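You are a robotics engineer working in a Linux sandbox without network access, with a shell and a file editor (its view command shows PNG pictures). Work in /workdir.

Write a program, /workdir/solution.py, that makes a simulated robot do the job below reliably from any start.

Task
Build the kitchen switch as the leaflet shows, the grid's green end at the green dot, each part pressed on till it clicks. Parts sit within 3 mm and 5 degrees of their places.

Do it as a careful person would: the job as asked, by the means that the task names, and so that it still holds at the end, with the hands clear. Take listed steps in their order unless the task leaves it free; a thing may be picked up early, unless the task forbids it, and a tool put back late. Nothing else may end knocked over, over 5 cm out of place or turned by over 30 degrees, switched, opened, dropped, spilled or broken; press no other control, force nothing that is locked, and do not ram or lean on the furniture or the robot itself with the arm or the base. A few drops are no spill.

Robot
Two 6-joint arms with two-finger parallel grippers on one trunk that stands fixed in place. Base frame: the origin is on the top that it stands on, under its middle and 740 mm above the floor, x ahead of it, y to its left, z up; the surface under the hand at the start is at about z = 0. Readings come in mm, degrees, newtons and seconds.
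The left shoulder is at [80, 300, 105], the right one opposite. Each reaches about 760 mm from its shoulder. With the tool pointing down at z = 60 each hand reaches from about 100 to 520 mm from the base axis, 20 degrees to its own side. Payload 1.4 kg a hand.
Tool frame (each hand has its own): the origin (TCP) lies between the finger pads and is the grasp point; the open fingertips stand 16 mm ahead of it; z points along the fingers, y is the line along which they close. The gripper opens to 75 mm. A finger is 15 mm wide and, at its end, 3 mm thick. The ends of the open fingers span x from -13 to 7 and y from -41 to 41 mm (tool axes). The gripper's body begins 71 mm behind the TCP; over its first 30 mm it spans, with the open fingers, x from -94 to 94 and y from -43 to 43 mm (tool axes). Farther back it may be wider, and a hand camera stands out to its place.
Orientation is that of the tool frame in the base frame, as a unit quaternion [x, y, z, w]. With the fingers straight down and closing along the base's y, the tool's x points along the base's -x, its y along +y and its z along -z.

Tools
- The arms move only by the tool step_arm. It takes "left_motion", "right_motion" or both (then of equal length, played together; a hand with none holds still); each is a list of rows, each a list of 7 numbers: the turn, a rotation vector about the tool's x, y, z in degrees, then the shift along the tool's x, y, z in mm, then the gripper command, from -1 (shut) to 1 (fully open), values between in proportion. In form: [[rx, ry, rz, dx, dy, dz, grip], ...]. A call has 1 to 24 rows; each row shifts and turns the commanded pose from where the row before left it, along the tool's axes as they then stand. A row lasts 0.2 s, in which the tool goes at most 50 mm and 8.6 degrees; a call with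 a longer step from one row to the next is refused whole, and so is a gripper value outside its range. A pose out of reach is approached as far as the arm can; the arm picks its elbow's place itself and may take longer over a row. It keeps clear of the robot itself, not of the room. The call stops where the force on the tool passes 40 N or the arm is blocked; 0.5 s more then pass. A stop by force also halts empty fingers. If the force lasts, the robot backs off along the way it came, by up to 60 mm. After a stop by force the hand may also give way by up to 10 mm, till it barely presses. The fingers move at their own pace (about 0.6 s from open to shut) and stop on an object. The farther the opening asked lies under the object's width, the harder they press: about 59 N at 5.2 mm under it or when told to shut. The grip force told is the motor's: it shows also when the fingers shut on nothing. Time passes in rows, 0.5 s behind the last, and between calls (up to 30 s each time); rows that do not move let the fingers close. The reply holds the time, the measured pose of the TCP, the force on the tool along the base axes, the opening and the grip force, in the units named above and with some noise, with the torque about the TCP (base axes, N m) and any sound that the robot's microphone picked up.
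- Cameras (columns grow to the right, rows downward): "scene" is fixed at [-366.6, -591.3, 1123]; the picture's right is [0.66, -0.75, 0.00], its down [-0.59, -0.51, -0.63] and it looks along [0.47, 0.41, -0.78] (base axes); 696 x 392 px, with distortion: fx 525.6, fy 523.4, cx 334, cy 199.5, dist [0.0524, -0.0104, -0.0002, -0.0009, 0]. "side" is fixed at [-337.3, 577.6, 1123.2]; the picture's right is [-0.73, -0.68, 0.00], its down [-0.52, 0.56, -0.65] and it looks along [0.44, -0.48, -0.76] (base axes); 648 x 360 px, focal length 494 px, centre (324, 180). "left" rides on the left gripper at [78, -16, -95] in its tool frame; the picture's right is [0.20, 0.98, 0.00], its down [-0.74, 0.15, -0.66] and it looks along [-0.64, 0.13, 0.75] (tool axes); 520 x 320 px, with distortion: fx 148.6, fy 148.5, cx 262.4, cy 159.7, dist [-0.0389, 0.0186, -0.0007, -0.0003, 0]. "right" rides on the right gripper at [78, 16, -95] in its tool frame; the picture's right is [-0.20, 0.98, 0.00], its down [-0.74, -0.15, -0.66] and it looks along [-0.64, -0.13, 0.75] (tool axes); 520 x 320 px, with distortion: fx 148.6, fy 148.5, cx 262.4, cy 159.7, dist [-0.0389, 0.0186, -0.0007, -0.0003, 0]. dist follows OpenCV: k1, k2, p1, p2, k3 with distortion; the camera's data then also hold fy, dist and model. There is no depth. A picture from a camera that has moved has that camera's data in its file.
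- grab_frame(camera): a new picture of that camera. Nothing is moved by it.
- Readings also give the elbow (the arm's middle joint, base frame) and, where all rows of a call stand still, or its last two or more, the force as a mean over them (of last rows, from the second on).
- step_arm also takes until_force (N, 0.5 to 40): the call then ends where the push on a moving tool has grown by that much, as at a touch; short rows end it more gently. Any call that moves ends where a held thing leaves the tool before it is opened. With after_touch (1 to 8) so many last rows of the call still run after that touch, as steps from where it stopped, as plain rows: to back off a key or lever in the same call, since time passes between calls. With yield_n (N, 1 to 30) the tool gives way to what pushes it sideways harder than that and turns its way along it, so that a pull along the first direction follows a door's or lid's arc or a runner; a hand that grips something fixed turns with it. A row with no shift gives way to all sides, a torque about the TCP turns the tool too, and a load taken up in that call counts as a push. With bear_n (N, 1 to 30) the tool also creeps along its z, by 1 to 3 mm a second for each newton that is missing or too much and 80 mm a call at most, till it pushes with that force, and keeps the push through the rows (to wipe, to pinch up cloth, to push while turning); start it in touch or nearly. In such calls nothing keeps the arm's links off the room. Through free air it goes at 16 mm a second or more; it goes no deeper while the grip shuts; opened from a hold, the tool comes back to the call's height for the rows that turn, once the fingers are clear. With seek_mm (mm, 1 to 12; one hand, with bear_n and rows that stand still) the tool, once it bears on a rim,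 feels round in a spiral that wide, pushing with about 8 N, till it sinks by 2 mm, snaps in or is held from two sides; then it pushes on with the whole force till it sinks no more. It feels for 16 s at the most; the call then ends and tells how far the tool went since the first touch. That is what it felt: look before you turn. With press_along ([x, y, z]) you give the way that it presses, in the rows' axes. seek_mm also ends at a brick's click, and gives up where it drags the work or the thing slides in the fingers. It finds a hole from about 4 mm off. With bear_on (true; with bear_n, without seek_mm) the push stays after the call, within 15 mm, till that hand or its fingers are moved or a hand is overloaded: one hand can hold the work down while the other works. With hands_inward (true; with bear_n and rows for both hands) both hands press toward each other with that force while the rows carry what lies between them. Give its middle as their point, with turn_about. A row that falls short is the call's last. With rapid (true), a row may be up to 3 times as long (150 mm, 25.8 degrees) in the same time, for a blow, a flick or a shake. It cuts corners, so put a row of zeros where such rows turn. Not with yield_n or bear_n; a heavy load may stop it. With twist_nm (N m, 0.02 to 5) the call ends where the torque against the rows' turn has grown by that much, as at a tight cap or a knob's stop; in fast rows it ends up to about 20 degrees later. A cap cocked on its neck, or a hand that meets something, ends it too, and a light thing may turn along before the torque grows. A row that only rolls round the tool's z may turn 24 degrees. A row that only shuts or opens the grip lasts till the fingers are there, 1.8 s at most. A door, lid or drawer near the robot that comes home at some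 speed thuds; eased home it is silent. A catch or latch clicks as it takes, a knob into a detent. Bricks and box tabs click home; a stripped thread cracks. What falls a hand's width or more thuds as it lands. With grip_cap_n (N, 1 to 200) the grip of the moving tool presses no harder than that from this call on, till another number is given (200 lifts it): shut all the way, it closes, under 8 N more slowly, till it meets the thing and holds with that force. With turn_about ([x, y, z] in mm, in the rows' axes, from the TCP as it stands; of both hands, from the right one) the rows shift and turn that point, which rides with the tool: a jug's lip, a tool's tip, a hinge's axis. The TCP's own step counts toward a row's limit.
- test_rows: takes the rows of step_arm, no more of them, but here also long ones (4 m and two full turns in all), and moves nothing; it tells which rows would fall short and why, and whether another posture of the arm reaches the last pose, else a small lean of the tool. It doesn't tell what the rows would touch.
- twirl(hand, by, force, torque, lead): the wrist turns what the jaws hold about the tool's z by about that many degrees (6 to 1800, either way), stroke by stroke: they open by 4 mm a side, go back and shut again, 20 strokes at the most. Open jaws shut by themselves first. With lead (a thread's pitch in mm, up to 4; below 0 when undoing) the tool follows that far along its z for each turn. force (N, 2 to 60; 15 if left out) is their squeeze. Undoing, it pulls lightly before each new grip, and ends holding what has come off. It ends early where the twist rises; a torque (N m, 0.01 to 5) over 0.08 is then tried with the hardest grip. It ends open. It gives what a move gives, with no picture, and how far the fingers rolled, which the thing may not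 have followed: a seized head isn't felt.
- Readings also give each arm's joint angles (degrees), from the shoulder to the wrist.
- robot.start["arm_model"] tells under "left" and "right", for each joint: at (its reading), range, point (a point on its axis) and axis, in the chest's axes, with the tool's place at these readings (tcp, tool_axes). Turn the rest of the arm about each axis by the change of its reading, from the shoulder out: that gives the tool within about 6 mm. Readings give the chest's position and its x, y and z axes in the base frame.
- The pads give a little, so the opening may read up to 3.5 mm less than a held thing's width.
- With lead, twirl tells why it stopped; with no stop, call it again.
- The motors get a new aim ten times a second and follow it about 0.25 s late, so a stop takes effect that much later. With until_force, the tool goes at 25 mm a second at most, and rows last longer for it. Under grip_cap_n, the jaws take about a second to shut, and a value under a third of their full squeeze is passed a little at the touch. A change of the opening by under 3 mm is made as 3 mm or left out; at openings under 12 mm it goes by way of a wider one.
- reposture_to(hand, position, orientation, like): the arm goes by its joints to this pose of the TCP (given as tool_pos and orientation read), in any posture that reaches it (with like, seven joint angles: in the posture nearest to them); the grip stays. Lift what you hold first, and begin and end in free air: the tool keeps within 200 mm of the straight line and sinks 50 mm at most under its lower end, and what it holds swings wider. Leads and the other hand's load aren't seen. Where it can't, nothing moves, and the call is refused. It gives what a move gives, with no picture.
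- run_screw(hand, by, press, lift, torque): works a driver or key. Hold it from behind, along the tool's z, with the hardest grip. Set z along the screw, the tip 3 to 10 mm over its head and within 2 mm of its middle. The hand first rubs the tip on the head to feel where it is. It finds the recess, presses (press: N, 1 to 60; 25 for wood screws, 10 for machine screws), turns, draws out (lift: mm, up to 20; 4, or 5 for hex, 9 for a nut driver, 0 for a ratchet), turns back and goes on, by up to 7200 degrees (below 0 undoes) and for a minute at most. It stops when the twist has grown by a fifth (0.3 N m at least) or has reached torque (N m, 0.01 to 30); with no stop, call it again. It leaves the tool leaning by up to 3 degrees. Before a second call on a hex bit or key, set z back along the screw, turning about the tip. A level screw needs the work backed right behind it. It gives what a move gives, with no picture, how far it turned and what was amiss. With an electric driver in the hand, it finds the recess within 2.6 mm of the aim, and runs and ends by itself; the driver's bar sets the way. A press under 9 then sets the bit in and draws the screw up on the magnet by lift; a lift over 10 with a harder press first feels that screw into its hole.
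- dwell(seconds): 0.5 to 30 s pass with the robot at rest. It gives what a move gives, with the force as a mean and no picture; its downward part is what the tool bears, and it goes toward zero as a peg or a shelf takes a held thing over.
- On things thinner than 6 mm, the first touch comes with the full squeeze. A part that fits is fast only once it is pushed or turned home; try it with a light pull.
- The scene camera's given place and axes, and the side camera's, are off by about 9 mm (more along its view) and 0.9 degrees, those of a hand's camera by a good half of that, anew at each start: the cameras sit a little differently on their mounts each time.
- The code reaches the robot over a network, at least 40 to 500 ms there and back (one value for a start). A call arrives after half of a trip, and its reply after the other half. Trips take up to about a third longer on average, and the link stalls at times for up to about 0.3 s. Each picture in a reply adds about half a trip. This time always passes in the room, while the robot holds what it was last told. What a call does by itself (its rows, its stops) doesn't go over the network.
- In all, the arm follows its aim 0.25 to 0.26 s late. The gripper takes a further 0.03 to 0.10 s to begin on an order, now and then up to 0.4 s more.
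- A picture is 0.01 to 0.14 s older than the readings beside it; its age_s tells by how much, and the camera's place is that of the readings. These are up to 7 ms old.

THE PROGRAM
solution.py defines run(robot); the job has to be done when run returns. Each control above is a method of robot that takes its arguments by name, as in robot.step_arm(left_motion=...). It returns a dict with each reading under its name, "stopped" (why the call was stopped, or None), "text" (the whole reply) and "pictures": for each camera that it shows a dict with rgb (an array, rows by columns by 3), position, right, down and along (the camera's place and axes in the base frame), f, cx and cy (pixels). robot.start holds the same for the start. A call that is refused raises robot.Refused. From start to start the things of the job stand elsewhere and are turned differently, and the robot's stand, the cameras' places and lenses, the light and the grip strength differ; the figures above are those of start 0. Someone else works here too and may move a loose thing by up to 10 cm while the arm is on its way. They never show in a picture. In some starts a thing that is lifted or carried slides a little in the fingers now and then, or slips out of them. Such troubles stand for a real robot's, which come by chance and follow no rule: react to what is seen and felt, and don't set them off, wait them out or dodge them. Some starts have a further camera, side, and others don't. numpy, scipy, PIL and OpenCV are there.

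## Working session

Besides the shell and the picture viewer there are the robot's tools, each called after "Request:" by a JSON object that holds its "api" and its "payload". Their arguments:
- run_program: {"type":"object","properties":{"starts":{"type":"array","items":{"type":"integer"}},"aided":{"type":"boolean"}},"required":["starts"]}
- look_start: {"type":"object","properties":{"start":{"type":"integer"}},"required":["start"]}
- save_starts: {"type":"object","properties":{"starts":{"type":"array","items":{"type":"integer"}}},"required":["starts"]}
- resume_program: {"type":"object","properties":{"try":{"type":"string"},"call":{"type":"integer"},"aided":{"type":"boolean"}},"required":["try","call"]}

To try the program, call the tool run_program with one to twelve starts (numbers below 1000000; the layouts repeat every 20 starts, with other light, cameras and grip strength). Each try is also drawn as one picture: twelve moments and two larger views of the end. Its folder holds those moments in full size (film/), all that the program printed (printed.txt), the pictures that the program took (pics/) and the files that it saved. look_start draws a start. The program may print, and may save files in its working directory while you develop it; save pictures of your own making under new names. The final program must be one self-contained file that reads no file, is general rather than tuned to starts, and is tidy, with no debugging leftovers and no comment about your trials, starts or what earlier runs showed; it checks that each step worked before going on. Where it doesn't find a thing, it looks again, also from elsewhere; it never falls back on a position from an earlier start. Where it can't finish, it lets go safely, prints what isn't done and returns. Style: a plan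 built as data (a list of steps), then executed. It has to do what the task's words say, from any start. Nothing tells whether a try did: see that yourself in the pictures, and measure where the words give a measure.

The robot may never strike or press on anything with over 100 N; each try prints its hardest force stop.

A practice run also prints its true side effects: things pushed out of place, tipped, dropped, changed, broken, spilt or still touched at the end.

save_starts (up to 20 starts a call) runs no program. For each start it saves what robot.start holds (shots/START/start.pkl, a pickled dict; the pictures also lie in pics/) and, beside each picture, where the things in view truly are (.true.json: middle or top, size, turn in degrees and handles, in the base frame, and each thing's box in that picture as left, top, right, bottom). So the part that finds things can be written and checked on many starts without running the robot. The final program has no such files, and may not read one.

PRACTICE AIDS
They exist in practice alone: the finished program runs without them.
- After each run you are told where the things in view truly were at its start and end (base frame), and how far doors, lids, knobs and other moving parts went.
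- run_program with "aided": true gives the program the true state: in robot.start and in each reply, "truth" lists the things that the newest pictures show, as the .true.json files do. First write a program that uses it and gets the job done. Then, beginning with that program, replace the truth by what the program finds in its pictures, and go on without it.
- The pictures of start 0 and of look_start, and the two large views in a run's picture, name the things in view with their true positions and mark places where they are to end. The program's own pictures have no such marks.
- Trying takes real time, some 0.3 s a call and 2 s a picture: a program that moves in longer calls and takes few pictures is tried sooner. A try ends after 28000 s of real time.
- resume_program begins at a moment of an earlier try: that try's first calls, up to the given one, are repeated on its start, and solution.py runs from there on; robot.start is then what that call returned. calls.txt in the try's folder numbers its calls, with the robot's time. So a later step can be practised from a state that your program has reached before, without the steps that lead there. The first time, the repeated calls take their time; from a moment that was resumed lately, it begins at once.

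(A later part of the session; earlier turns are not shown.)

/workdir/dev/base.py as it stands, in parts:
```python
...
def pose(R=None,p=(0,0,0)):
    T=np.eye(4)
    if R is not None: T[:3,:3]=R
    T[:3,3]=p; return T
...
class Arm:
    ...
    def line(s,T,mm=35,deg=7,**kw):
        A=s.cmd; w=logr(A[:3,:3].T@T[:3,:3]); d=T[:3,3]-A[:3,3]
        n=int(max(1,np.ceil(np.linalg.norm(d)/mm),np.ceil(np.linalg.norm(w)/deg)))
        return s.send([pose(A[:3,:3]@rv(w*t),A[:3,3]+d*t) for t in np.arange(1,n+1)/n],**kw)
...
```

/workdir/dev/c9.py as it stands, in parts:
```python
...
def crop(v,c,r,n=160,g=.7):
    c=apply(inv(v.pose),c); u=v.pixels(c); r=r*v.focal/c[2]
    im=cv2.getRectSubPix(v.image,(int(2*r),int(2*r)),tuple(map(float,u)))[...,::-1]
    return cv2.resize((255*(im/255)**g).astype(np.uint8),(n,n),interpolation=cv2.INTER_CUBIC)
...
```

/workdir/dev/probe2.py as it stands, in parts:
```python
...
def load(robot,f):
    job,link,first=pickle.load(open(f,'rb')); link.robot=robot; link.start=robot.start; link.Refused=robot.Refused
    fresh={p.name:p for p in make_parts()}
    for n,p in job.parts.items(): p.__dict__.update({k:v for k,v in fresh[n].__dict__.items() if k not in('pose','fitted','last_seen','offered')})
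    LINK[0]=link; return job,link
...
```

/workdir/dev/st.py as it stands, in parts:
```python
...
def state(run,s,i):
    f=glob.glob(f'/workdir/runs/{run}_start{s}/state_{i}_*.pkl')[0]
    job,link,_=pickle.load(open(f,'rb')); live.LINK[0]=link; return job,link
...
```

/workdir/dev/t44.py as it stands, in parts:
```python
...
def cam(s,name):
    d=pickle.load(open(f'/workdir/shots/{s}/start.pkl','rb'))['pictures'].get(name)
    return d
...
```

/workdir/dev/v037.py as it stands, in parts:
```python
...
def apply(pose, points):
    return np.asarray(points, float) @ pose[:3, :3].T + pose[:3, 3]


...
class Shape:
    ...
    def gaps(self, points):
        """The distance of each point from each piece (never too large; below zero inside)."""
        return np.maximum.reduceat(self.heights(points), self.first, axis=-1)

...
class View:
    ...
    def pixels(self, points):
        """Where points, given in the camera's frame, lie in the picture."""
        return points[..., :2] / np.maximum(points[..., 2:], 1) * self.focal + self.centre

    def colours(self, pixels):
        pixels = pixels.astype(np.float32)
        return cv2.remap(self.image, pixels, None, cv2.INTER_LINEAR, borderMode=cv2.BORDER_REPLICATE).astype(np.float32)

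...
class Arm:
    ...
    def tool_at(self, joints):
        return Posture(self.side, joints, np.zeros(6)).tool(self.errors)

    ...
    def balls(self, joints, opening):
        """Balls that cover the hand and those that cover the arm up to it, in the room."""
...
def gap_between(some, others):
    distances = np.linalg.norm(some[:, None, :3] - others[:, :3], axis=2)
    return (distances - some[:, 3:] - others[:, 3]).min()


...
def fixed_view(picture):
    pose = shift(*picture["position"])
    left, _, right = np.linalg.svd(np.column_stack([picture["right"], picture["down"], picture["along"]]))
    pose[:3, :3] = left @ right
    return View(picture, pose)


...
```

View /tmp/last.png

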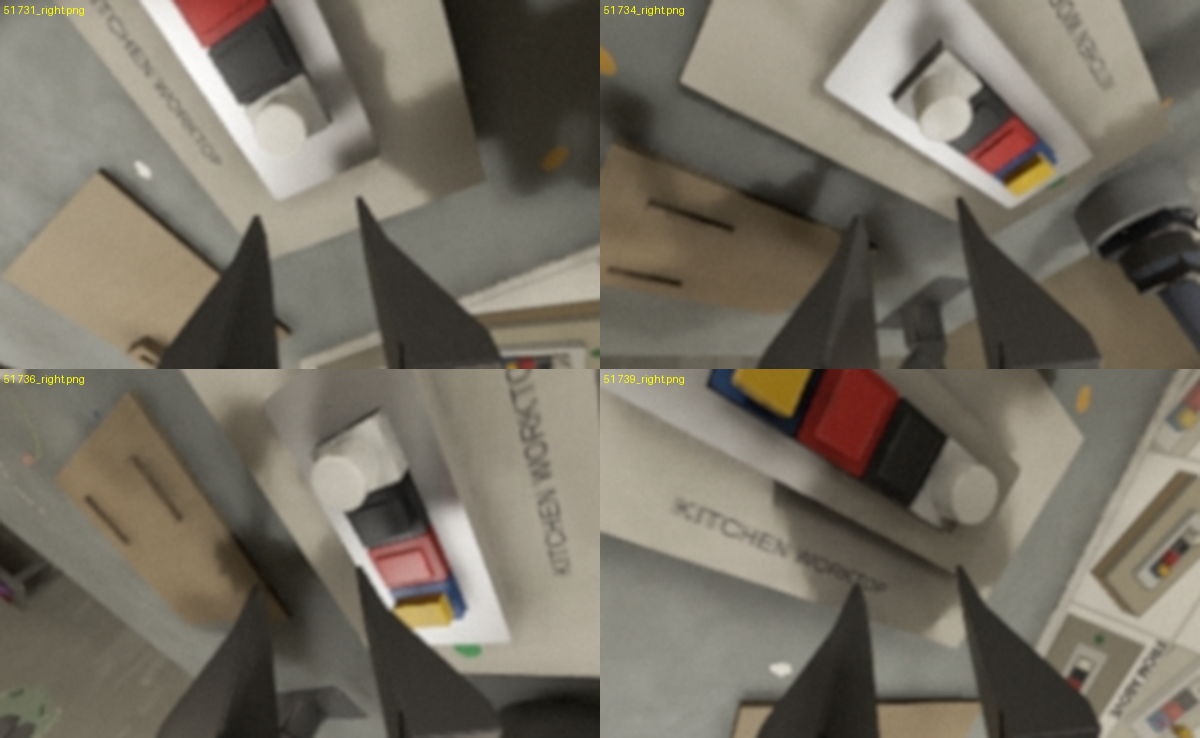

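```bash
cd /workdir; cat src/s5_search.py; sed -n 1,75p src/s4_view.py; sed -n 1,50p src/s3_models.py; cat dev/st.py
```

```text
from s4_view import *  # DEV


# --------------------------------------------------------------------------------- search

DIRECTIONS = 12
LAYER = 4.0


# Tints as log(red / green), log(blue / green), counted from those of the boards' wood.
NEUTRAL = np.array([-0.1, 0.16], np.float32)
TINTS = {"green": (-0.66, -0.28), "red": (0.78, 0.06), "yellow": (0.06, -0.7), "blue": (-0.41, 0.49)}
PAINTS = [*TINTS, "dark", "grey", "white"]


def ramp(x, low, high):
    return np.clip((x - low) / (high - low), 0, 1)


def paint_odds(colours, wood, shade=0.0):
    """How much some colours look like each of the paints; what is very dark takes on tints from round it."""
    r, g, b = np.moveaxis(np.log((colours + 8) / np.float32(wood + 8)), -1, 0)
    light, u, v = (r + g + b) / 3, r - g - NEUTRAL[0], b - g - NEUTRAL[1]
    odds = []
    for x, y in np.float32(list(TINTS.values())) - NEUTRAL:
        along, across = (u * x + v * y) / (x * x + y * y), np.abs(v * x - u * y) / (x * x + y * y)
        odds.append(ramp(along - across, 0.2, 0.5))
    plain = ramp(np.hypot(u, v) - 0.12 * ramp(light, -0.55, -0.9), 0.2, 0.08)
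    dark, grey, white = ramp(light, -0.1, -0.45), ramp(light, 0.25, -0.05), ramp(light + shade, -0.15, 0.25)
    return odds + [plain * dark, plain * grey, plain * white]


def telling(spots, paints):
    """The spots of those paints that can be told, with equal shares for each paint."""
    keep = np.isin(paints, PAINTS)
    indices = np.array([PAINTS.index(paint) for paint in paints[keep]], int)
    return spots[keep], indices, 1 / np.bincount(indices)[indices] / max(len(set(indices)), 1)


def seen_colours(view, shape, pose, others=()):
    """The colours that a view has where it should show a shape, and the shape's spots and paints there."""
    local = inv(view.pose) @ pose
    spots, paints = shape.patches(inv(local)[:3, 3])
    points = apply(local, spots)
    seen = view.shows(points, others)
    return view.colours(view.pixels(points)[None])[0][seen], spots[seen], paints[seen]


def shade_round(view, shape, pose):
    """How much darker than wood it is round a shape, as under the hand."""
    round_it = apply(inv(view.pose) @ pose, shape.middle) + circle(16) * (shape.radius + 5)
    light = np.median(view.colours(view.pixels(round_it)[None]).mean(2))
    return -np.log(np.clip(light / view.wood.mean(), 0.5, 1))


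def paint_score(views, shape, pose, others=()):
    """How well the views show the least of a shape's paints where it belongs."""
    odds = {}
    for view in views:
        colours, _, paints = seen_colours(view, shape, pose, others)
        for paint, values in zip(PAINTS, paint_odds(colours, view.wood, shade_round(view, shape, pose))):
            odds.setdefault(paint, []).extend(values[paints == paint])
    few = 5 + 0.05 * sum(map(len, odds.values()))
    return min((np.mean(values) for values in odds.values() if len(values) > few), default=0.5)


class Evidence:
    """What some views agree on over a patch of the table: edges and paints, layer by layer."""

    def __init__(self, views, low, high, step):
        self.views, self.step = views, step
        self.grid = np.stack(np.meshgrid(*(np.arange(a, b, step) for a, b in zip(low, high))), axis=-1)
        self.layers = {}
        self.sight = unit(np.mean([view.pose[:3, 3] for view in views], axis=0) - [*self.grid.mean((0, 1)), 0])

    def layer(self, level):
        """Maps of the edges in each direction and of each paint, with the views cast on a level plane."""
        if level not in self.layers:
            points = np.dstack([self.grid, np.full(self.grid.shape[:2], level * LAYER)])
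            total, sums = 0.15, 0.0
            for view in self.views:
                local = apply(inv(view.pose), points).astype(np.float32)
                sample = np.float32(cv2.remap(view.soft, np.float32(view.pixels(local) / 2), None, cv2.INTER_LINEAR))
                colours, clear = sample[..., :3], cv2.erode(sample[..., 3], None) > 250
                steepness = np.float32(view.pose[2, 3] - level * LAYER) / np.linalg.norm(local, axis=2)
                weight = clear * (local[..., 2] > 15) * steepness ** 2
                dx, dy = (cv2.Sobel(colours, -1, *order, scale=0.25) for order in ((1, 0), (0, 1)))
                power = (dx * dx + dy * dy).sum(2) + colours.mean(2) + 15
                maps = [(dx * dx - dy * dy).sum(2) / power, 2 * (dx * dy).sum(2) / power]
                maps += paint_odds(colours, view.wood)
                total, sums = total + weight, sums + np.array(maps) * weight
            cosine, sine, *paints = (sums / total).astype(np.float32)
            angles = np.arange(DIRECTIONS) * 2 * np.pi / DIRECTIONS
            edges = [np.float32(cv2.GaussianBlur(-cosine * np.cos(a) - sine * np.sin(a), None, 0.7)) for a in angles]
            self.layers[level] = edges + paints
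        return self.layers[level]

    def scores(self, shape, pose):
        """How well the shape at this pose, shifted to each point of the patch, explains the views."""
        eye = apply(inv(pose), apply(pose, shape.middle) + 1000 * self.sight)
        place, along, weight = shape.outline(eye)
        along = along @ pose[:3, :3].T
        along = along - along[:, 2:] * self.sight / self.sight[2]
        weight = weight * np.minimum(np.linalg.norm(along, axis=1), 1)
        maps = np.round(np.arctan2(along[:, 1], along[:, 0]) / np.pi * DIRECTIONS) % DIRECTIONS
        spots, paints = shape.patches(eye)
        spots, paints, shares = telling(spots, paints)
        points = apply(pose, np.vstack([place, spots]))
        cells = np.column_stack([points / (self.step, self.step, LAYER), np.r_[maps, DIRECTIONS + paints]])
        cells, which = np.unique(cells.round().astype(int), axis=0, return_inverse=True)
        weights = np.bincount(which.ravel(), np.r_[weight / weight.sum(), 0.5 * shares])
        rim, (height, width) = np.abs(cells[:, :2]).max(), self.grid.shape[:2]
        total = np.zeros((height + 2 * rim, width + 2 * rim), np.float32)
        for (x, y, level, index), weight in zip(cells, weights.astype(np.float32)):
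            total[rim - y:rim - y + height, rim - x:rim - x + width] += self.layer(level)[index] * weight
        return total[rim:-rim, rim:-rim]

    def search(self, shape, poses, count, free=lambda pose: True):
        """The likeliest free places for a shape in any of some poses about the origin."""
        peaks = []
        for pose in poses:
            scores = self.scores(shape, pose)
            rows, columns = np.nonzero(scores >= cv2.dilate(scores, np.ones((9, 9))))
            for i in np.argsort(-scores[rows, columns])[:6]:
                peaks.append((scores[rows[i], columns[i]], shift(*self.grid[rows[i], columns[i]], 0) @ pose))
        found, unlike = [], 3 * self.step + 0.15 * shape.radius
        for score, pose in sorted(peaks, key=lambda peak: -peak[0]):
            if all(shape.mismatch(pose, other) > unlike for _, other in found) and free(pose):
                found.append((score, pose))
            if len(found) == count:
                break
        return found
from s3_models import *  # DEV


# ------------------------------------------------------------------------------- pictures

ZOOM = 2
EDGE_BIAS = 0.4
VIEW_SLACK = spread(0.5, 0.5, 0.5, 0.2, 0.2, 0.2)
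WIDE, NEAR = (24, 16, 12, 8, 6, 4, 3), (10, 8, 6, 4, 3, 3)


@lru_cache(maxsize=8)
def lens_maps(fx, fy, cx, cy, dist, width, height):
    lens = np.array([[fx, 0, cx - 0.5], [0, fy, cy - 0.5], [0, 0, 1]])
    ideal = np.array([[fx * ZOOM, 0, cx * ZOOM - 0.5], [0, fx * ZOOM, cy * ZOOM - 0.5], [0, 0, 1]])
    return cv2.initUndistortRectifyMap(lens, np.array(dist), None, ideal, (width * ZOOM, height * ZOOM), cv2.CV_32FC1)


class View:
    """An enlarged picture without distortion, its camera's pose and what blocks its sight."""

    def __init__(self, picture, pose, blinds=()):
        height, width = picture["rgb"].shape[:2]
        maps = lens_maps(picture["f"], picture.get("fy", picture["f"]), picture["cx"], picture["cy"],
                         tuple(picture.get("dist", [0.0] * 5)), width, height)
        self.image = cv2.remap(picture["rgb"], *maps, cv2.INTER_CUBIC, borderMode=cv2.BORDER_REPLICATE)
        self.focal = picture["f"] * ZOOM
        self.centre = np.array([picture["cx"], picture["cy"]]) * ZOOM - 0.5
        self.pose, self.blinds = pose, list(blinds)
        self.wood = np.median(picture["rgb"][::8, ::8], axis=(0, 1)) * (1.03, 0.95, 0.85)

    def pixels(self, points):
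        """Where points, given in the camera's frame, lie in the picture."""
        return points[..., :2] / np.maximum(points[..., 2:], 1) * self.focal + self.centre

    def colours(self, pixels):
        pixels = pixels.astype(np.float32)
        return cv2.remap(self.image, pixels, None, cv2.INTER_LINEAR, borderMode=cv2.BORDER_REPLICATE).astype(np.float32)

    @cached_property
    def soft(self):
        """The picture at half its size; a fourth channel tells where the sight is clear."""
        small = cv2.pyrDown(self.image)
        height, width = small.shape[:2]
        pixels = np.stack(np.meshgrid(np.arange(6, 2 * width, 16), np.arange(6, 2 * height, 16)), axis=-1)
        rays = np.dstack([(pixels - self.centre) / self.focal, np.ones(pixels.shape[:2])]) * 400
        clear = self.shows(rays.reshape(-1, 3), rim=0).reshape(pixels.shape[:2])
        return np.dstack([small, cv2.resize(cv2.erode(np.uint8(clear) * 255, np.ones((2, 2))), (width, height))])

    def shows(self, points, others=(), rim=6):
        """Which points, given in the camera's frame, are in the picture and not hidden."""
        pixels = self.pixels(points)
        seen = (points[:, 2] > 15) & ((pixels > rim) & (pixels < np.array(self.image.shape[1::-1]) - rim)).all(1)
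        for shape, pose in self.blinds + [(shape, inv(self.pose) @ pose) for shape, pose in others]:
            back = inv(pose)
            rays, middle = points[seen], apply(pose, shape.middle)
            foot = np.clip(rays @ middle / (rays ** 2).sum(1), 0, 1)
            near = np.flatnonzero(seen)[np.linalg.norm(rays * foot[:, None] - middle, axis=1) < shape.radius]
            seen[near] = ~shape.hides(apply(back, points[near]), back[:3, 3])
        return seen

    def edges(self, pixels, normals, reach):
        """Offsets and strengths of the picture's edges along each normal."""
        offsets = np.arange(-reach - 2.0, reach + 3)
        across = pixels[:, None] + normals[:, None] * offsets[:, None]
        along = normals[:, None, ::-1] * (1, -1)
        profile = sum(self.colours(across + along * k) for k in (-3, -1, 1, 3)) / 4
        slope = np.linalg.norm(profile[:, 2:] - profile[:, :-2], axis=2) / np.sqrt(profile[:, 1:-1].mean(2) + 15)
        a, b, c = slope[:, :-2], slope[:, 1:-1], slope[:, 2:]
        peak = (b > a) & (b >= c)
        return offsets[2:-2] + peak * 0.5 * (a - c) / np.minimum(a - 2 * b + c, -1e-6), peak * b ** 2 / (b ** 2 + 1)


class Match:
    """The edges that one view shows near the outline of a shape at a pose."""
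from s2_solid import *  # DEV


BOARD_TOP, BLOCK_TOP = 9.0, 45.0

BLOCK = Shape(ring("beige", (230, 140), (117.6, 45.6), 32, BLOCK_TOP) + ring("wood", (230, 140), (117.6, 45.6), 0, 32)
              + ring("grey", (117.6, 45.6), (111.6, 39.6), 0, BLOCK_TOP) + [box("grey", 111.6, 39.6, 0, 9)]
              + [drum("green", (15.6, BLOCK_TOP), (15.6, BLOCK_TOP + 0.1), at=(-92, 0))], 3)
HOLDER = [wall.placed(shift(55, 50, 0)) for wall in ring("wood", (32, 40), (10.6, 18.4), BOARD_TOP, 25)]
RIBS = [box("wood", 8, 60, BOARD_TOP, 17, (k * 55.4, 45)) for k in (-1, 1)]
MODULE_BOARD, FRAME_BOARD = (Shape([box("wood", 200, 220, 1, BOARD_TOP), *top], 3) for top in (HOLDER, RIBS))
LEAFLET = Shape([Solid("white", [(x, y + thick, z) for x in (-210, 210)
                                 for y, z in ((0, 0), (143, 264)) for thick in (0, 3)])], 6)


def module(paint, top):
    """A module, its origin under its flange."""
    body = loft("dark", (16.8, 23.8, -23.85), (21.1, 28.1, -18.9), (21.1, 28.1, 0))
    return Shape([body, box(paint, 22.8, 37.5, 0, 2.3), *top], 1.5, 2)


HEAD, HEAD_TOP, PITCH = (22.8, 29.7), 13.3, 24.5
WINDOWS = (3 * PITCH + 21.6, 28.5)
DIMMER = module("white", [box("white", *HEAD, 2.3, HEAD_TOP),
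                          drum("metal", (5.8, HEAD_TOP), (5.8, 21.2), (2.6, 24), sides=18)])
BLACK_SWITCH, RED_SWITCH = (module(paint, [box(paint, *HEAD, 2.3, HEAD_TOP), box(paint, 15.8, 23.8, HEAD_TOP, 15.8)])
                            for paint in ("dark", "red"))
FUSE_MODULE = module("blue", ring("blue", HEAD, (10.2, 18.4), 2.3, HEAD_TOP))
CARRIER = Shape([box("yellow", 14.4, 23.7, 0, 8.2),
                 loft("yellow", (5.8, 14.3, -14.8), (9.7, 18.2, -11.8), (9.7, 18.2, 0))], 1.2, 2)
KNOB = Shape([drum("white", (21.1, 0), (21.1, 15.6), sides=24)], 1.5, 24)
GRID = Shape(ring("grey", (127, 48.1), WINDOWS, 0, 8) + ring("grey", (111, 39), WINDOWS, -5, 0)
             + [box("grey", PITCH - 21.6, WINDOWS[1], -3.5, 8, (k * PITCH, 0)) for k in (-1, 0, 1)]
             + [box("green", 12.8, 40, 8, 8.1, (-57, 0))], 2.5)
COVER = Shape(ring("white", (146.2, 58.4), (97.5, 30.7), 11.6, 13.6)
              + ring("white", (146.2, 58.4), (140, 52), 0, 11.6), 2.5, 2)

# The hand, in the tool's frame. A finger's levels: z, far x, inner y and outer y beyond half the opening.
FINGER = np.array([(15.5, -1, -0.85, 3.1), (6.8, -11.4, -0.25, 4.1), (-11.2, -29.6, 0.95, 7.5),
                   (-53.3, -68, 3.8, 25.4), (-75, -94, 5.3, 25.4)])
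FINGER_FRONT = 5.8
FINGER_BACK = np.array([(16, -5), (6.8, -12), (-11.2, -30), (-41, -58), (-53, -94)])
MOUNTS = {1: shift(78, -16, -94.5) @ turn(-34.35, -28, 74.7), -1: shift(78, 16, -94.5) @ turn(-29.5, -36.3, 96.85)}
FULL_OPENING = 75.0


def finger_back(z):
    """The far x up to which a finger may touch things."""
    return np.interp(-z, -FINGER_BACK[:, 0], FINGER_BACK[:, 1])

import sys,glob,pickle;sys.path[:0]=['/workdir/src','/workdir/dev']
import live
from live import *
import s6_arm
np.set_printoptions(precision=2,suppress=True,linewidth=170)
def state(run,s,i):
    f=glob.glob(f'/workdir/runs/{run}_start{s}/state_{i}_*.pkl')[0]
    job,link,_=pickle.load(open(f,'rb')); live.LINK[0]=link; return job,link
def saved(run,s,n,tag,arm):
    V,P=pickle.load(open(f'/workdir/runs/{run}_start{s}/shots/{n:04d}_{tag}.pkl','rb')); out=[]
    for d in V:
        v=HandView.__new__(HandView); v.image=cv2.imdecode(d['jpg'],1); v.__dict__.update({k:d[k] for k in('focal','centre','pose','tool','seat','opening','wood')})
        v.blinds=[(hand_blind(round(v.opening),1.5),inv(v.seat))]; v.arm=arm; out.append(v)
    return out,P
def show(items,cols=3,size=400):
    sys.path[:0]=['/workdir/v']
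    from mont import mont
    cv2.imwrite('/workdir/v/a.png',mont([draw(v,it,size=size,pad=30,text=t,gamma=.75,cropn=1) for v,it,t in items],cols))
import json
def picview(f,arm,opening=40):
    d=json.load(open(f[:-4]+'.json')); d['rgb']=cv2.imread(f)[...,::-1].copy()
    tool=fixed_view(d).pose@inv(MOUNTS[arm.side]@shift(0,0,0)); 
    nominal=np.eye(4); nominal[:3,:3]=MOUNTS[arm.side][:3,:3]; nominal[:3,3]=MOUNTS[arm.side][:3,3]
    a=copy.copy(arm); a.posture=Posture(arm.side,inverse(arm.side,tool),np.zeros(6)); a.opening=opening
    return HandView(d,a)
```

```bash
cd /workdir; grep -n "SHORT" runs/038_start53/notes.txt | cut -c1-30; awk '/STEP fit fuse carrier/{f=1} f' runs/038_start53/notes.txt | grep -v "land\|slip?\|true-est\|SHORT\|    push\|descend" | head -42 | cut -c1-260; grep -h -B6 -A3 "stopped\|40 N\|43 N" runs/038_start{58,44,57}/notes.txt | grep -v "land\|slip?\|true-est" | cut -c1-200 | head -50
```

```text
356: 674    SHORT [[77.9, 45.8
365: 694    SHORT [[78.2, 44.7
374: 716    SHORT [[77.7, 44.3
 656 STEP fit fuse carrier
 667   recognised fuse carrier 0.54 (array([ 240.8 , -151.88,   16.88]), 78)
 667   HOME? fuse carrier 0.54 189.8 -48.7 78.4 False 0
 667   plan 2.79 l-38(z10 o40) l+40(z51 o40)
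 672    spot 0.41 1.00 [-1.37 -1.06  0.32  0.1   0.51 -0.18]
 674    >> left hand out of reach, approached as far as the arm can: row 5 (row 5: the arm would meet the robot's body; short by 6.0 mm and 1.0 degrees)
 675 TROUBLE the left arm fell short of its path
 675 STEP fit fuse carrier
 688   recognised fuse carrier 0.53 (array([ 240.89, -151.62,   16.82]), 78)
 688   HOME? fuse carrier 0.53 189.6 -48.8 78.4 False 0
 688   plan 3.30 l-38(z10 o40) l+40(z51 o40)
 693    spot 0.37 1.00 [-1.8  -1.23  0.61 -0.14  0.67 -0.36]
 694    >> left hand out of reach, approached as far as the arm can: row 5 (row 5: the arm would meet the robot's body; short by 4.0 mm and 0.0 degrees)
 695 TROUBLE the left arm fell short of its path
 695 STEP fit fuse carrier
 708   recognised fuse carrier 0.55 (array([ 240.93, -151.93,   16.81]), 78)
 708   HOME? fuse carrier 0.55 189.9 -48.8 78.3 False 0
 708   plan 3.79 l-37(z10 o40) l+40(z51 o40)
 713    spot 0.41 1.00 [-1.46 -0.89  0.48  0.12  0.57 -0.4 ]
 716    >> left hand out of reach, approached as far as the arm can: row 6 (row 6: the arm would meet the robot's body; short by 5.0 mm and 1.0 degrees)
 717 TROUBLE the left arm fell short of its path
 717 STEP fit fuse carrier
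 730   recognised fuse carrier 0.55 (array([ 240.74, -151.73,   16.7 ]), 78)
 730   HOME? fuse carrier 0.55 189.7 -48.9 78.4 False 0
 730   plan 3.86 r-11(z10 o40) r-10(z45 o40) l-52(z45 o40) l+25(z51 o40)
 733    spot 0.39 1.00 [-0.23 -1.13  0.29 -0.16  0.29  0.4 ]
 737    spot 0.46 1.00 [ 0.23 -0.78  0.39  0.14  0.41 -0.15]
 737    miss [ 0.67  0.55 -1.22]
 738    opening 23.0 23.7
 740    grasp 0.27 0.47 [ 0.29  0.04 -0.23  0.13  0.47  0.25] 23.0
 740   plan 3.07 r-23(z55 o40) r-12(z45 o40) l-52(z45 o40) l+25(z51 o40)
 742    grasp 0.27 0.47 [ 0.09  0.02 -0.14  0.07  0.45  0.11] 23.0
 743    put down [-0.15  0.12  1.03  0.21  0.05 -0.2 ] 0.08779770852945745
 761   refind block 0.38 [-0.29 -0.22  0.13 -0.19  0.01 -0.08]
 761   recognised fuse carrier 0.48 (array([155.26,  61.85,  52.7 ]), 76)
 761   HOME? fuse carrier 0.48 74.7 -12.8 87.1 False 0
 761   plan 2.16 l-51(z46 o40) l+25(z51 o40)
 765    spot 0.40 1.00 [-0.89 -0.13  0.24  0.24 -1.13 -0.63]
 767    spot 0.49 1.00 [-0.7  -0.46  0.44  0.54 -1.98 -0.72]
 767    miss [-0.78  0.25 -1.17]
 768    opening 23.0 23.7
 770    grasp 0.29 0.75 [-0.06 -0.13 -0.1   0.06 -1.05 -0.01] 23.0
 285    touch [-0.12  0.16 -9.02  0.58  0.02  0.02] lead [-0.21  2.38  0.84 -0.79  0.02 -0.28]
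 286     push 8 [242.22  13.3   92.7 ] [-1.  -0.6  8.4]
 287     push 14 [241.75  13.52  90.85] [-2.  -0.4 14.2]
 288     push 20 [241.56  13.69  89.49] [-1.5 -0.3 20.6]
 289    >> heard: snap
 289    >> stopped in row 4 (right hand): the force on the tool passed its limit at 40 N (the readings are from after the stop); the commanded pose is now the measured one
 291    pressed [-1.14 -0.49 -1.09 -0.21  0.03 -0.05]
 304   refind block 0.33 [-0.21 -0.44 -0.03 -0.18 -0.04  0.22]
 304   recognised black switch 0.32 (array([245.34,  12.71,  49.18]), 1)
--
 468    touch [-0.13 -0.06 -9.01 -1.8  -1.11 -0.35] lead [-0.29  3.97 -1.45 -0.02 -0.09 -0.42]
 469     push 8 [270.02  37.19  89.9 ] [0.4 0.2 9.4]
 470     push 14 [270.38  36.93  88.4 ] [ 0.1  0.2 15.1]
 471     push 20 [270.25  36.98  86.09] [ 1.   1.5 22.2]
 472    >> heard: snap
 472    >> stopped in row 4 (right hand): the force on the tool passed its limit at 43 N (the readings are from after the stop); the commanded pose is now the measured one
 474    pressed [-1.51  0.4  -1.54 -1.62 -0.9  -0.32]
 487   refind block 0.32 [ 0.25  0.06  0.18  0.15  0.05 -0.05]
 487   recognised fuse module 0.33 (array([266.46,  38.38,  47.95]), 0)
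--
 227    stands 0.43 0.86 [ 1.11  0.22  9.55 -0.45  1.14  1.24]
 228    touch [ 0.4   1.08 -8.06 -0.78 -0.29 -0.28] lead [-0.01  2.46  0.62 -0.7  -0.03  0.04]
 229     push 8 [283.62 -40.71  89.25] [-0.8 -0.1  9.1]
 230     push 14 [283.99 -40.93  87.53] [ 0.7  0.5 13.7]
 231    >> heard: snap
 231    >> stopped in row 4 (right hand): the force on the tool passed its limit at 40 N (the readings are from after the stop); the commanded pose is now the measured one
 232    pressed [-0.11  1.65 -0.28  0.03  0.25 -0.19]
 243   refind block 0.50 [ 0.06  0.05 -0.12  0.2   0.04  0.07]
 243   recognised dimmer 0.35 (array([281.38, -40.56,  52.77]), 1)
```

```bash
cd /workdir; cat > dev/t50.py <<'EOF'
import sys;sys.path[:0]=['dev']
from st import *
job,link=state('038',53,7)
arm=job.room.arms[0]
for q in ([77.9,48.6,57.5,70.1,127.4,85.7],[78.2,48,58.3,69.8,127.7,86.7],[77.7,48.5,58.9,69.1,126.8,84.9]):
    q=np.array(q); hand,fore,up=arm.balls(q,40)
    print('tool',arm.tool_at(q)[:3,3], 'cam',(arm.tool_at(q)@MOUNTS[1])[:3,3])
    for n,b in(('hand',hand),('fore',fore),('up',up)):
        g=TRUNK.gaps(b[:,:3])-b[:,3:]
        i,j=np.unravel_index(g.argmin(),g.shape); print(' ',n,g.min().round(1),'ball',i,b[i],'solid',j)
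    coarse=np.vstack([hand[::15],hand[-31:],fore[:3]]); print('  self',gap_between(coarse,up))
print(fore)
EOF
python3 dev/t50.py; grep -h "meet the robot" runs/0[23]*/notes.txt | cut -c1-200 | sort | uniq -c | head -20; grep -l "meet the robot" runs/0*/notes.txt
```

```text
tool [ 225.51 -157.22   35.34] cam [ 109.01 -188.76   61.86]
  hand 18.8 ball 405 [ 102.4  -190.57   63.25   19.46] solid 4
  fore 40.5 ball 2 [ 169.03 -214.84  205.17   42.  ] solid 3
  up -76.2 ball 0 [ 64.14 280.43 105.    45.  ] solid 5
  self 163.76927784504568
tool [ 223.72 -157.23   36.93] cam [ 107.32 -189.5    63.02]
  hand 19.9 ball 405 [ 100.71 -191.36   64.38   19.46] solid 4
  fore 38.1 ball 2 [ 165.98 -213.7   206.45   42.  ] solid 3
  up -76.2 ball 0 [ 64.04 280.41 105.    45.  ] solid 5
  self 163.7884011963891
tool [ 225.07 -154.66   29.26] cam [ 108.65 -185.55   56.86]
  hand 13.9 ball 405 [ 102.03 -187.33   58.31   19.46] solid 4
  fore 42.5 ball 2 [ 170.64 -213.63  199.5    42.  ] solid 3
  up -76.1 ball 0 [ 64.21 280.45 105.    45.  ] solid 5
  self 163.80293021498335
[[ 158.92 -159.2   269.34   42.  ]
 [ 160.15 -164.9   195.57   42.  ]
 [ 170.64 -213.63  199.5    42.  ]
 [ 109.07   72.19  332.76   38.  ]
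 [ 117.16   34.63  321.62   38.  ]
 [ 125.25   -2.92  310.48   38.  ]
 [ 133.34  -40.48  299.34   38.  ]
 [ 141.44  -78.04  288.2    38.  ]
 [ 149.53 -115.59  277.06   38.  ]]
      1  309    >> right hand out of reach, approached as far as the arm can: row 19 (row 19: the arm would meet the robot's body; short by 1.0 mm and 4.0 degrees)
      1  362    >> right hand out of reach, approached as far as the arm can: row 13 (row 13: the arm would meet the robot's body; short by 2.0 mm and 4.0 degrees)
      1  674    >> left hand out of reach, approached as far as the arm can: row 5 (row 5: the arm would meet the robot's body; short by 6.0 mm and 1.0 degrees)
      1  694    >> left hand out of reach, approached as far as the arm can: row 5 (row 5: the arm would meet the robot's body; short by 4.0 mm and 0.0 degrees)
      1  716    >> left hand out of reach, approached as far as the arm can: row 6 (row 6: the arm would meet the robot's body; short by 5.0 mm and 1.0 degrees)
runs/014_start8/notes.txt
runs/029_start14/notes.txt
runs/029_start15/notes.txt
runs/038_start53/notes.txt
```

```bash
cd /workdir; python3 - <<'EOF'
import glob,json,os,numpy as np
fs=sorted(glob.glob('runs/037_start58/pics/*.json'),key=lambda f:int(os.path.basename(f).split('_')[0]))
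for f in fs:
    d=json.load(open(f)); n=int(os.path.basename(f).split('_')[0])
    if 400<n<640 and d['position'][2]<150: print(os.path.basename(f)[:-5],np.round(d['position']),np.round(d['along'],2),end=' | ')
EOF
```

```text
414_left [375.  98. 141.] [-0.53 -0.8  -0.3 ] | 418_left [371.  96. 136.] [ 0.15 -0.89 -0.44] | 424_right [ 399. -126.  109.] [-0.41  0.91  0.05] | 428_right [ 396. -127.   63.] [-0.4   0.91  0.04] | 431_right [ 398. -126.  106.] [-0.41  0.91  0.05] | 468_left [287. 111. 132.] [-0.67 -0.68 -0.29] | 473_right [ 312. -369.  141.] [ 0.16  0.8  -0.58] | 480_right [ 291. -184.  121.] [ 0.06 -0.86 -0.51] | 482_right [ 246. -274.  147.] [ 0.41 -0.56 -0.72] | 489_right [ 303. -182.  112.] [ 0.17 -0.75 -0.63] | 494_right [ 511. -409.  137.] [-0.43 -0.64 -0.64] | 501_right [ 483. -411.  121.] [-0.64 -0.61 -0.46] | 504_right [ 418. -400.  122.] [-0.31 -0.74 -0.59] | 507_right [ 390. -476.  139.] [ 0.83 -0.22 -0.52] | 509_right [ 358. -558.   96.] [ 0.65  0.69 -0.33] | 512_right [ 368. -625.   80.] [ 0.6   0.79 -0.1 ] | 517_right [ 366. -622.   56.] [ 0.6  0.8 -0.1] | 520_right [ 362. -570.  107.] [ 0.81  0.48 -0.34] | 522_right [ 402. -515.  146.] [ 0.67  0.13 -0.73] | 525_right [ 515. -463.  130.] [-0.69 -0.48 -0.54] | 528_right [ 348. -460.  109.] [ 0.87 -0.24 -0.43] | 532_right [ 370. -626.   81.] [ 0.59  0.8  -0.1 ] | 536_right [ 367. -622.   56.] [ 0.59  0.8  -0.09] | 539_right [ 366. -578.  101.] [ 0.87  0.33 -0.36] | 542_right [ 448. -404.  116.] [-0.03 -0.9  -0.44] | 544_right [ 419. -458.  147.] [-0.08 -0.57 -0.82] | 547_right [ 374. -578.   98.] [ 0.48  0.8  -0.36] | 562_right [ 462. -398.  116.] [-0.06 -0.91 -0.41] | 565_right [ 404. -582.  113.] [ 0.43  0.8  -0.41] | 568_right [ 405. -388.   90.] [ 0.07 -0.95 -0.3 ] | 572_right [ 371. -625.   84.]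 [ 0.6   0.8  -0.11] | 578_right [ 367. -622.   55.] [ 0.59  0.8  -0.1 ] | 581_right [ 367. -580.  100.] [ 0.87  0.33 -0.36] | 585_right [ 447. -403.  117.] [-0.03 -0.9  -0.44] | 587_right [ 416. -457.  143.] [-0.1  -0.55 -0.83] | 590_right [ 374. -577.   96.] [ 0.48  0.8  -0.36] | 593_right [ 372. -614.  116.] [ 0.6   0.71 -0.37] | 598_right [ 369. -612.   72.] [ 0.57  0.74 -0.37] | 601_right [ 370. -613.  112.] [ 0.59  0.72 -0.36] | 614_right [ 216. -219.  128.] [ 0.46 -0.82 -0.33] | 626_right [ 240. -360.  149.] [ 0.44  0.49 -0.75] | 
```

```bash
cd /workdir; cat > dev/pp.py <<'EOF'
import sys,glob
from PIL import Image, ImageDraw
run,s=sys.argv[1:3]; ns=sys.argv[3:]
cols=3; W,H=400,300
M=Image.new('RGB',(cols*W,((len(ns)+cols-1)//cols)*H))
for i,n in enumerate(ns):
    f=glob.glob(f'runs/{run}_start{s}/pics/{int(n):03d}_*.png')[0]
    im=Image.open(f).convert('RGB'); w,h=im.size
    im=im.crop((w//2-80,h//2-70,w//2+80,h//2+50)).resize((W,H),Image.LANCZOS)
    ImageDraw.Draw(im).text((4,4),n,fill=(255,255,0)); M.paste(im,((i%cols)*W,(i//cols)*H))
M.save('/tmp/last.png')
EOF
python3 dev/pp.py 037 58 489 494 501 512 517 536 578 593 598
```

```text
(no output)
```

View /tmp/last.png

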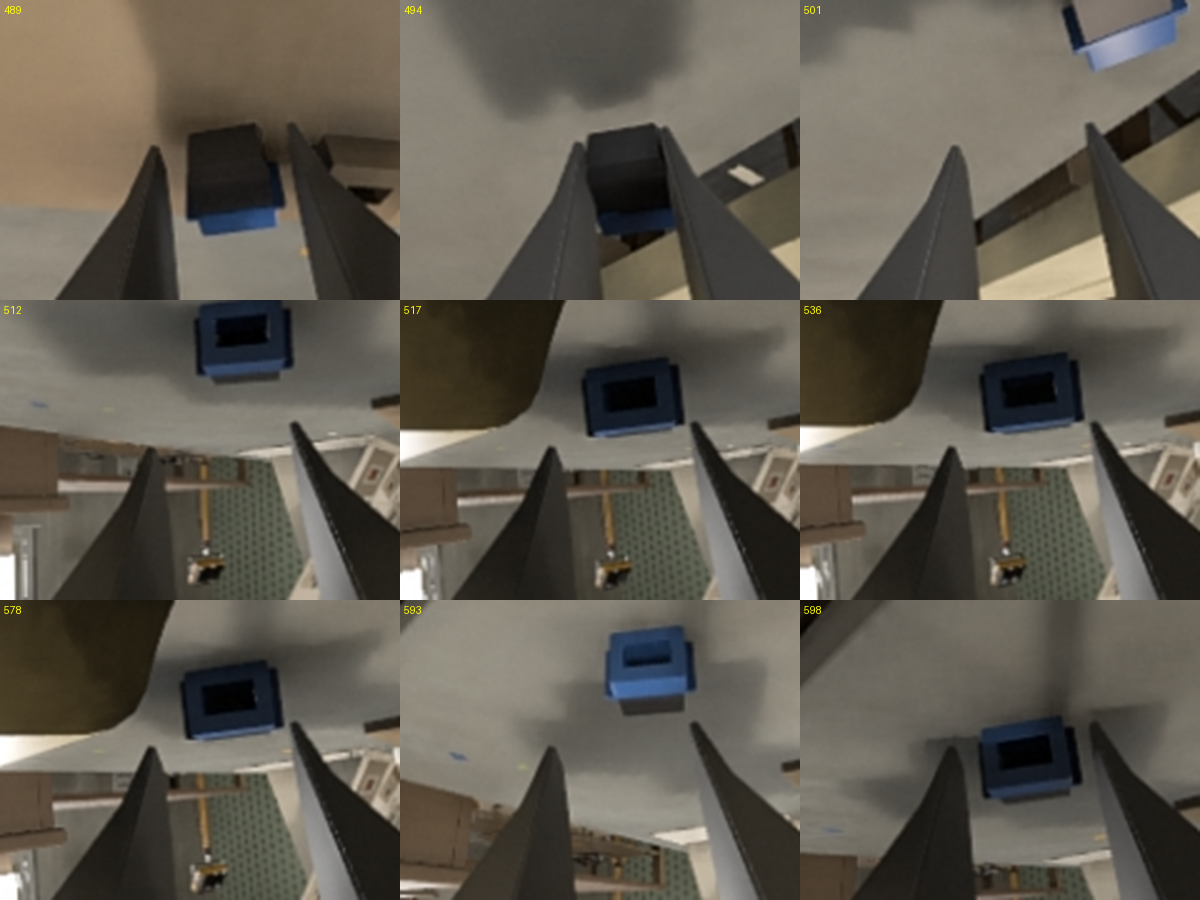

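```bash
cd /workdir; python3 - <<'EOF'
from PIL import Image, ImageDraw
import glob
M=Image.new('RGB',(1200,700))
fs=sorted(glob.glob('runs/037_start58/film/*.png'))
for i,f in enumerate([fs[0],fs[8]]):
    M.paste(Image.open(f).convert('RGB').resize((600,340)),(i*600,0))
for i,n in enumerate((507,517)):
    M.paste(Image.open(glob.glob(f'runs/037_start58/pics/{n}_*.png')[0]).convert('RGB').resize((600,360)),(i*600,340))
M.save('/tmp/last.png')
EOF
```

```text
(no output)
```

View /tmp/last.png

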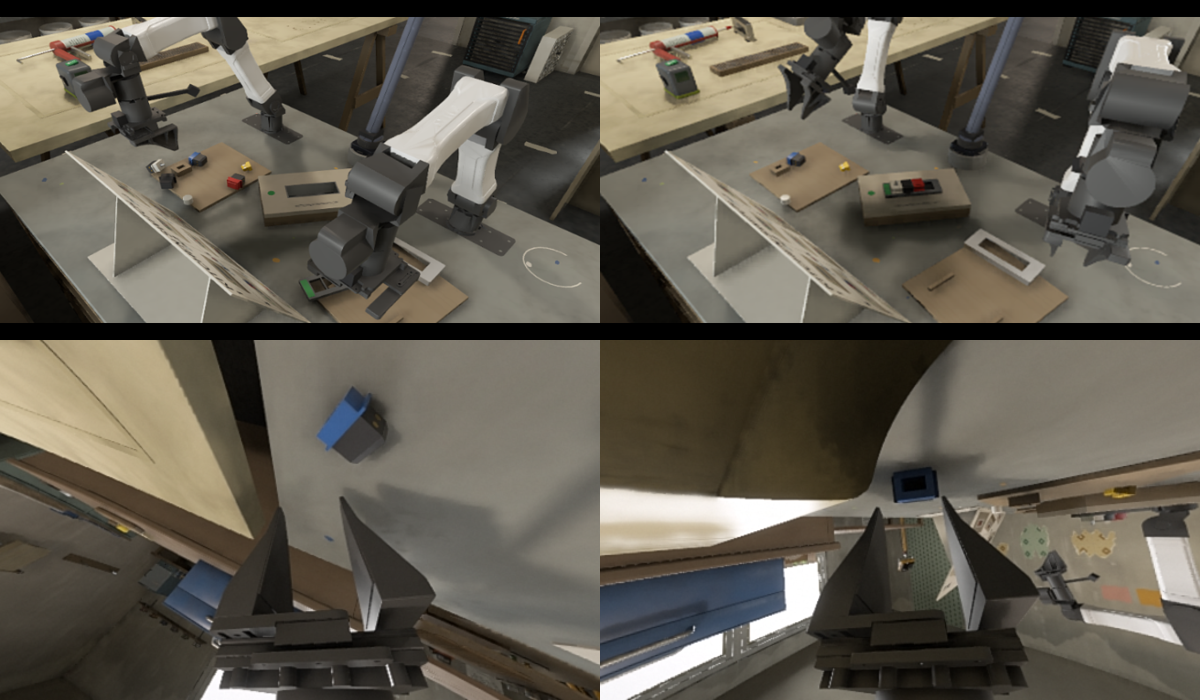

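```bash
cd /workdir
cat > dev/t51.py <<'EOF'
import sys;sys.path[:0]=['dev']
from st import *
tiles=[]
for s in range(20):
    st=pickle.load(open(f'shots/{s}/start.pkl','rb'))
    ys,xs=np.meshgrid(np.linspace(900,-900,300),np.linspace(850,-50,150))
    P=np.dstack([xs,ys,0*xs]); out=np.zeros((150,300,3),np.uint8)
    for name in('left','right','scene','side'):
        if name not in st['pictures']: continue
        v=fixed_view(st['pictures'][name]); L=apply(inv(v.pose),P); px=v.pixels(L)
        ok=(L[...,2]>50)&(px>0).all(2)&(px<np.array(v.image.shape[1::-1])).all(2)
        if name=='side': ok&=(out.sum(2)==0)|(ys>0)&(v.pose[1,3]>0)|(ys<0)&(v.pose[1,3]<0)
        out[ok]=v.colours(px)[ok]
    for y in(-600,-500,500,600): cv2.line(out,(int((900-y)/6),0),(int((900-y)/6),150),(255,0,0) if abs(y)==600 else (0,255,0),1)
    cv2.putText(out,str(s),(3,14),0,.5,(255,255,0)); tiles.append(out)
cv2.imwrite('/tmp/last.png',np.vstack([np.hstack(tiles[i:i+4]) for i in range(0,20,4)])[...,::-1])
EOF
python3 dev/t51.py
```

```text
(no output)
```

View /tmp/last.png

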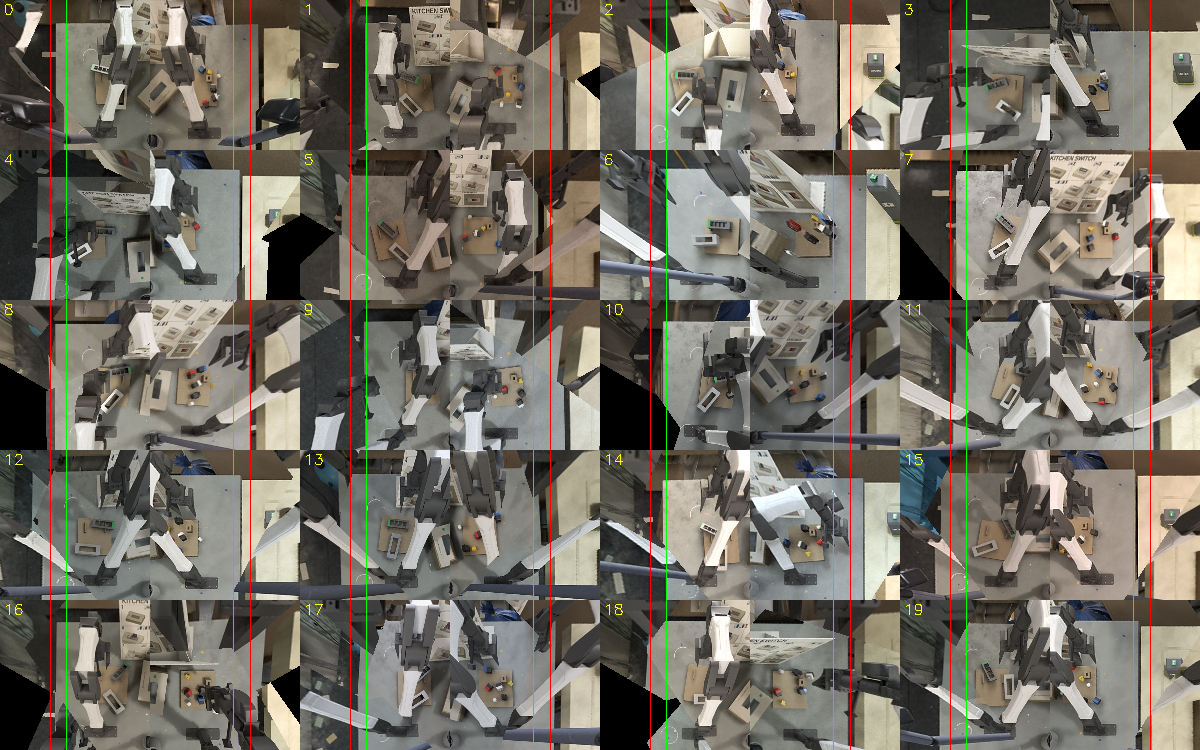

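```bash
cd /workdir; cp -r src /tmp/src_v037; cp -r src dev/src_v037; sed -n 1,75p src/s8_calib.py; cat dev/t45.py
```

```text
from s7_room import *  # DEV


# ---------------------------------------------------------------------------- calibration

JOINT_NOISE = 0.06
SIGHTING_NOISE = np.linalg.inv(spread(0.3, 0.3, 0.3, 0.12, 0.12, 0.12))
FINGER_NOISE = np.linalg.inv(spread(0.3, 0.3, 0.5, 0.3, 0.3, 0.3))
MARK_SIZES = np.array([25.0, 25, 5])
ON_TABLE = [0, 1, 5]


def in_axes(pose, slopes):
    """Slopes of a twist in the room, told along the axes of a pose."""
    return np.kron(np.eye(2), pose[:3, :3].T) @ slopes


def best_fit(shape, guess, view, doubt, others=(), on_table=True):
    """The best of as many fits as the doubt about the guess calls for, if it is good enough for that doubt."""
    match = Match(view, shape, guess, 3, others)
    if match.share < 0.35:
        return None
    blur = np.sqrt(((match.slopes @ doubt) * match.slopes).sum(1).mean())
    offsets = np.random.default_rng(0).multivariate_normal(np.zeros(6), doubt, min(int(blur / 1.5), 8))
    seeds = [guess] + [guess @ twist(x, shape.middle) for x in offsets]
    if blur > 8 and on_table:
        centred, reach = shift(*-guess[:3, 3]) @ guess, shape.radius + 40
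        evidence = Evidence([view], guess[:2, 3] - reach, guess[:2, 3] + reach, 3)
        found = evidence.search(shape, [centred @ turn(0, 0, yaw) for yaw in (-8, -4, 0, 4, 8)], 3)
        seeds += [pose for _, pose in found]
    reaches = WIDE if blur > 8 else NEAR if blur > 2 else NEAR[2:]
    best = best_of(Fit(shape, seed, [view], np.linalg.inv(doubt) / 4, reaches, others, guess) for seed in seeds)
    return best if best.score > (0.33 if blur > 8 else 0.22) and best.matches[0].share > 0.35 else None


class Calibration:
    """Both arms' errors and the places of the landmarks, from all that the hand cameras saw."""

    def __init__(self, arms):
        self.arms, self.marks, self.views, self.sightings, self.misfits = arms, [], [], {}, {}
        self.usual, self.sizes = np.tile(USUAL_ERRORS, 2), np.tile(ERROR_SIZES, 2)
        self.values, self.doubt = self.usual.copy(), np.diag(self.sizes ** 2)

    def add_mark(self, thing, within=25.0):
        place = [*thing.pose[:2, 3], bearing(thing.pose[:, 0])]
        self.marks.append(thing)
        self.usual, self.values = np.r_[self.usual, place], np.r_[self.values, place]
        self.sizes = np.r_[self.sizes, MARK_SIZES]
        self.doubt = block_diag(self.doubt, np.diag(np.square([within, within, within / 4])))

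    def forget(self, arm):
        self.sightings = {key: value for key, value in self.sightings.items() if key[0].arm is not arm}
        self.views = [view for view in self.views if view.arm is not arm]
        self.solve()

    def columns(self, item):
        if item in self.arms:
            return self.arms.index(item) * len(USUAL_ERRORS) + np.arange(len(USUAL_ERRORS))
        return 2 * len(USUAL_ERRORS) + 3 * self.marks.index(item) + np.arange(3)

    def expect(self, view, mark):
        """A landmark's pose before the camera, its slopes and its noise; the mark None stands for the fingers."""
        slopes, columns = np.zeros((6, len(self.values))), self.columns(view.arm)
        if mark is None:
            middle = finger_outline(view.opening).middle
            slopes[:, columns[SEAT]] = -twist_slopes(np.eye(4), view.seat[:3, 3], middle)
            return inv(view.seat), slopes, FINGER_NOISE
        slopes[:, columns] = -in_axes(mark.pose, view.slopes(mark.middle))
        slopes[:, self.columns(mark)] = in_axes(mark.pose, np.eye(6)[:, ON_TABLE])
        joints = slopes[:, columns[OFFSETS]] * JOINT_NOISE
        return inv(view.pose) @ mark.pose, slopes, joints @ joints.T + SIGHTING_NOISE

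    def sight(self, view, mark, others=()):
        """Looks for a landmark in a view; tells whether it was seen well."""
        shape = finger_outline(view.opening) if mark is None else mark.shape
from st import *
import sys,time
import s6_arm
for m in list(sys.modules.values()):
    if getattr(m,'note',None) is live.note: m.note=lambda *a:None
def trial(run,s,move):
    job,link=state(run,s,1); fresh={p.name:p for p in make_parts()}
    for n,p in job.parts.items(): p.__dict__.update({k:v for k,v in fresh[n].__dict__.items() if k not in('pose','fitted','last_seen','offered')})
    room,block=job.room,job.scout.block; out=[]
    if move is not None:
        rng=np.random.default_rng(move+s*100)
        for _ in range(200):
            a=rng.uniform(0,6.3); pose=shift(80*np.cos(a),80*np.sin(a),0)@block.pose
            pts=np.pad(apply(pose,BLOCK.lines[0]),((0,0),(0,1))); pts[:,2]=5
            if min(gap_to(pts,*t) for t in room.obstacles([block])+[(TRUNK,np.eye(4))])>5: break
        else: return
        block.pose=pose
    for step in PLAN[1:]:
        part=job.parts[step.subject]
        if part.pose is None: out.append('?')
        else:
            try:
                P=Planner(room,block,part,[],True); P.first_leg(); r='%.1f'%P.best[0]
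            except NoWay:
                seat=any(np.isfinite(P.costs[r,c]) and np.isfinite(P.extra_cost(r,c)) for r in range(P.count,2*P.count) for c in range(len(P.holds)))
                start=any(np.isfinite(P.costs[r,c]) and np.isfinite(P.extra_cost(r,c)) for r in range(P.count) for c in range(len(P.holds)))
                r='NONE(%s start%d seat%d)'%(part.name,start,seat)
            arm,tool=job.fitter.pressing_hand(part); q=arm.joints_for(block.pose@tool)
            cl=room.gauge(arm,part.tips.opening,room.obstacles([part,block]))(q)
            out.append(r+('' if arm.leeway(q)>5 and cl>3 else '/PRESS %.0f %.0f'%(arm.leeway(q),cl)))
        job.scout.add_to_block(part)
    print(run,s,move,np.round(block.middle[:2]),round(bearing(block.pose[:,0])),*out,flush=True)
runs={}
for f in sorted(glob.glob('/workdir/runs/0[23]*_start*/state_1_*')):
    run,s=f.split('/')[3].split('_start')
    if run>='028': runs[int(s)%20]=(run,int(s))
k=int(sys.argv[1])
for i in sorted(runs)[k::2]:
    for move in eval(sys.argv[2]): trial(*runs[i],move)
```

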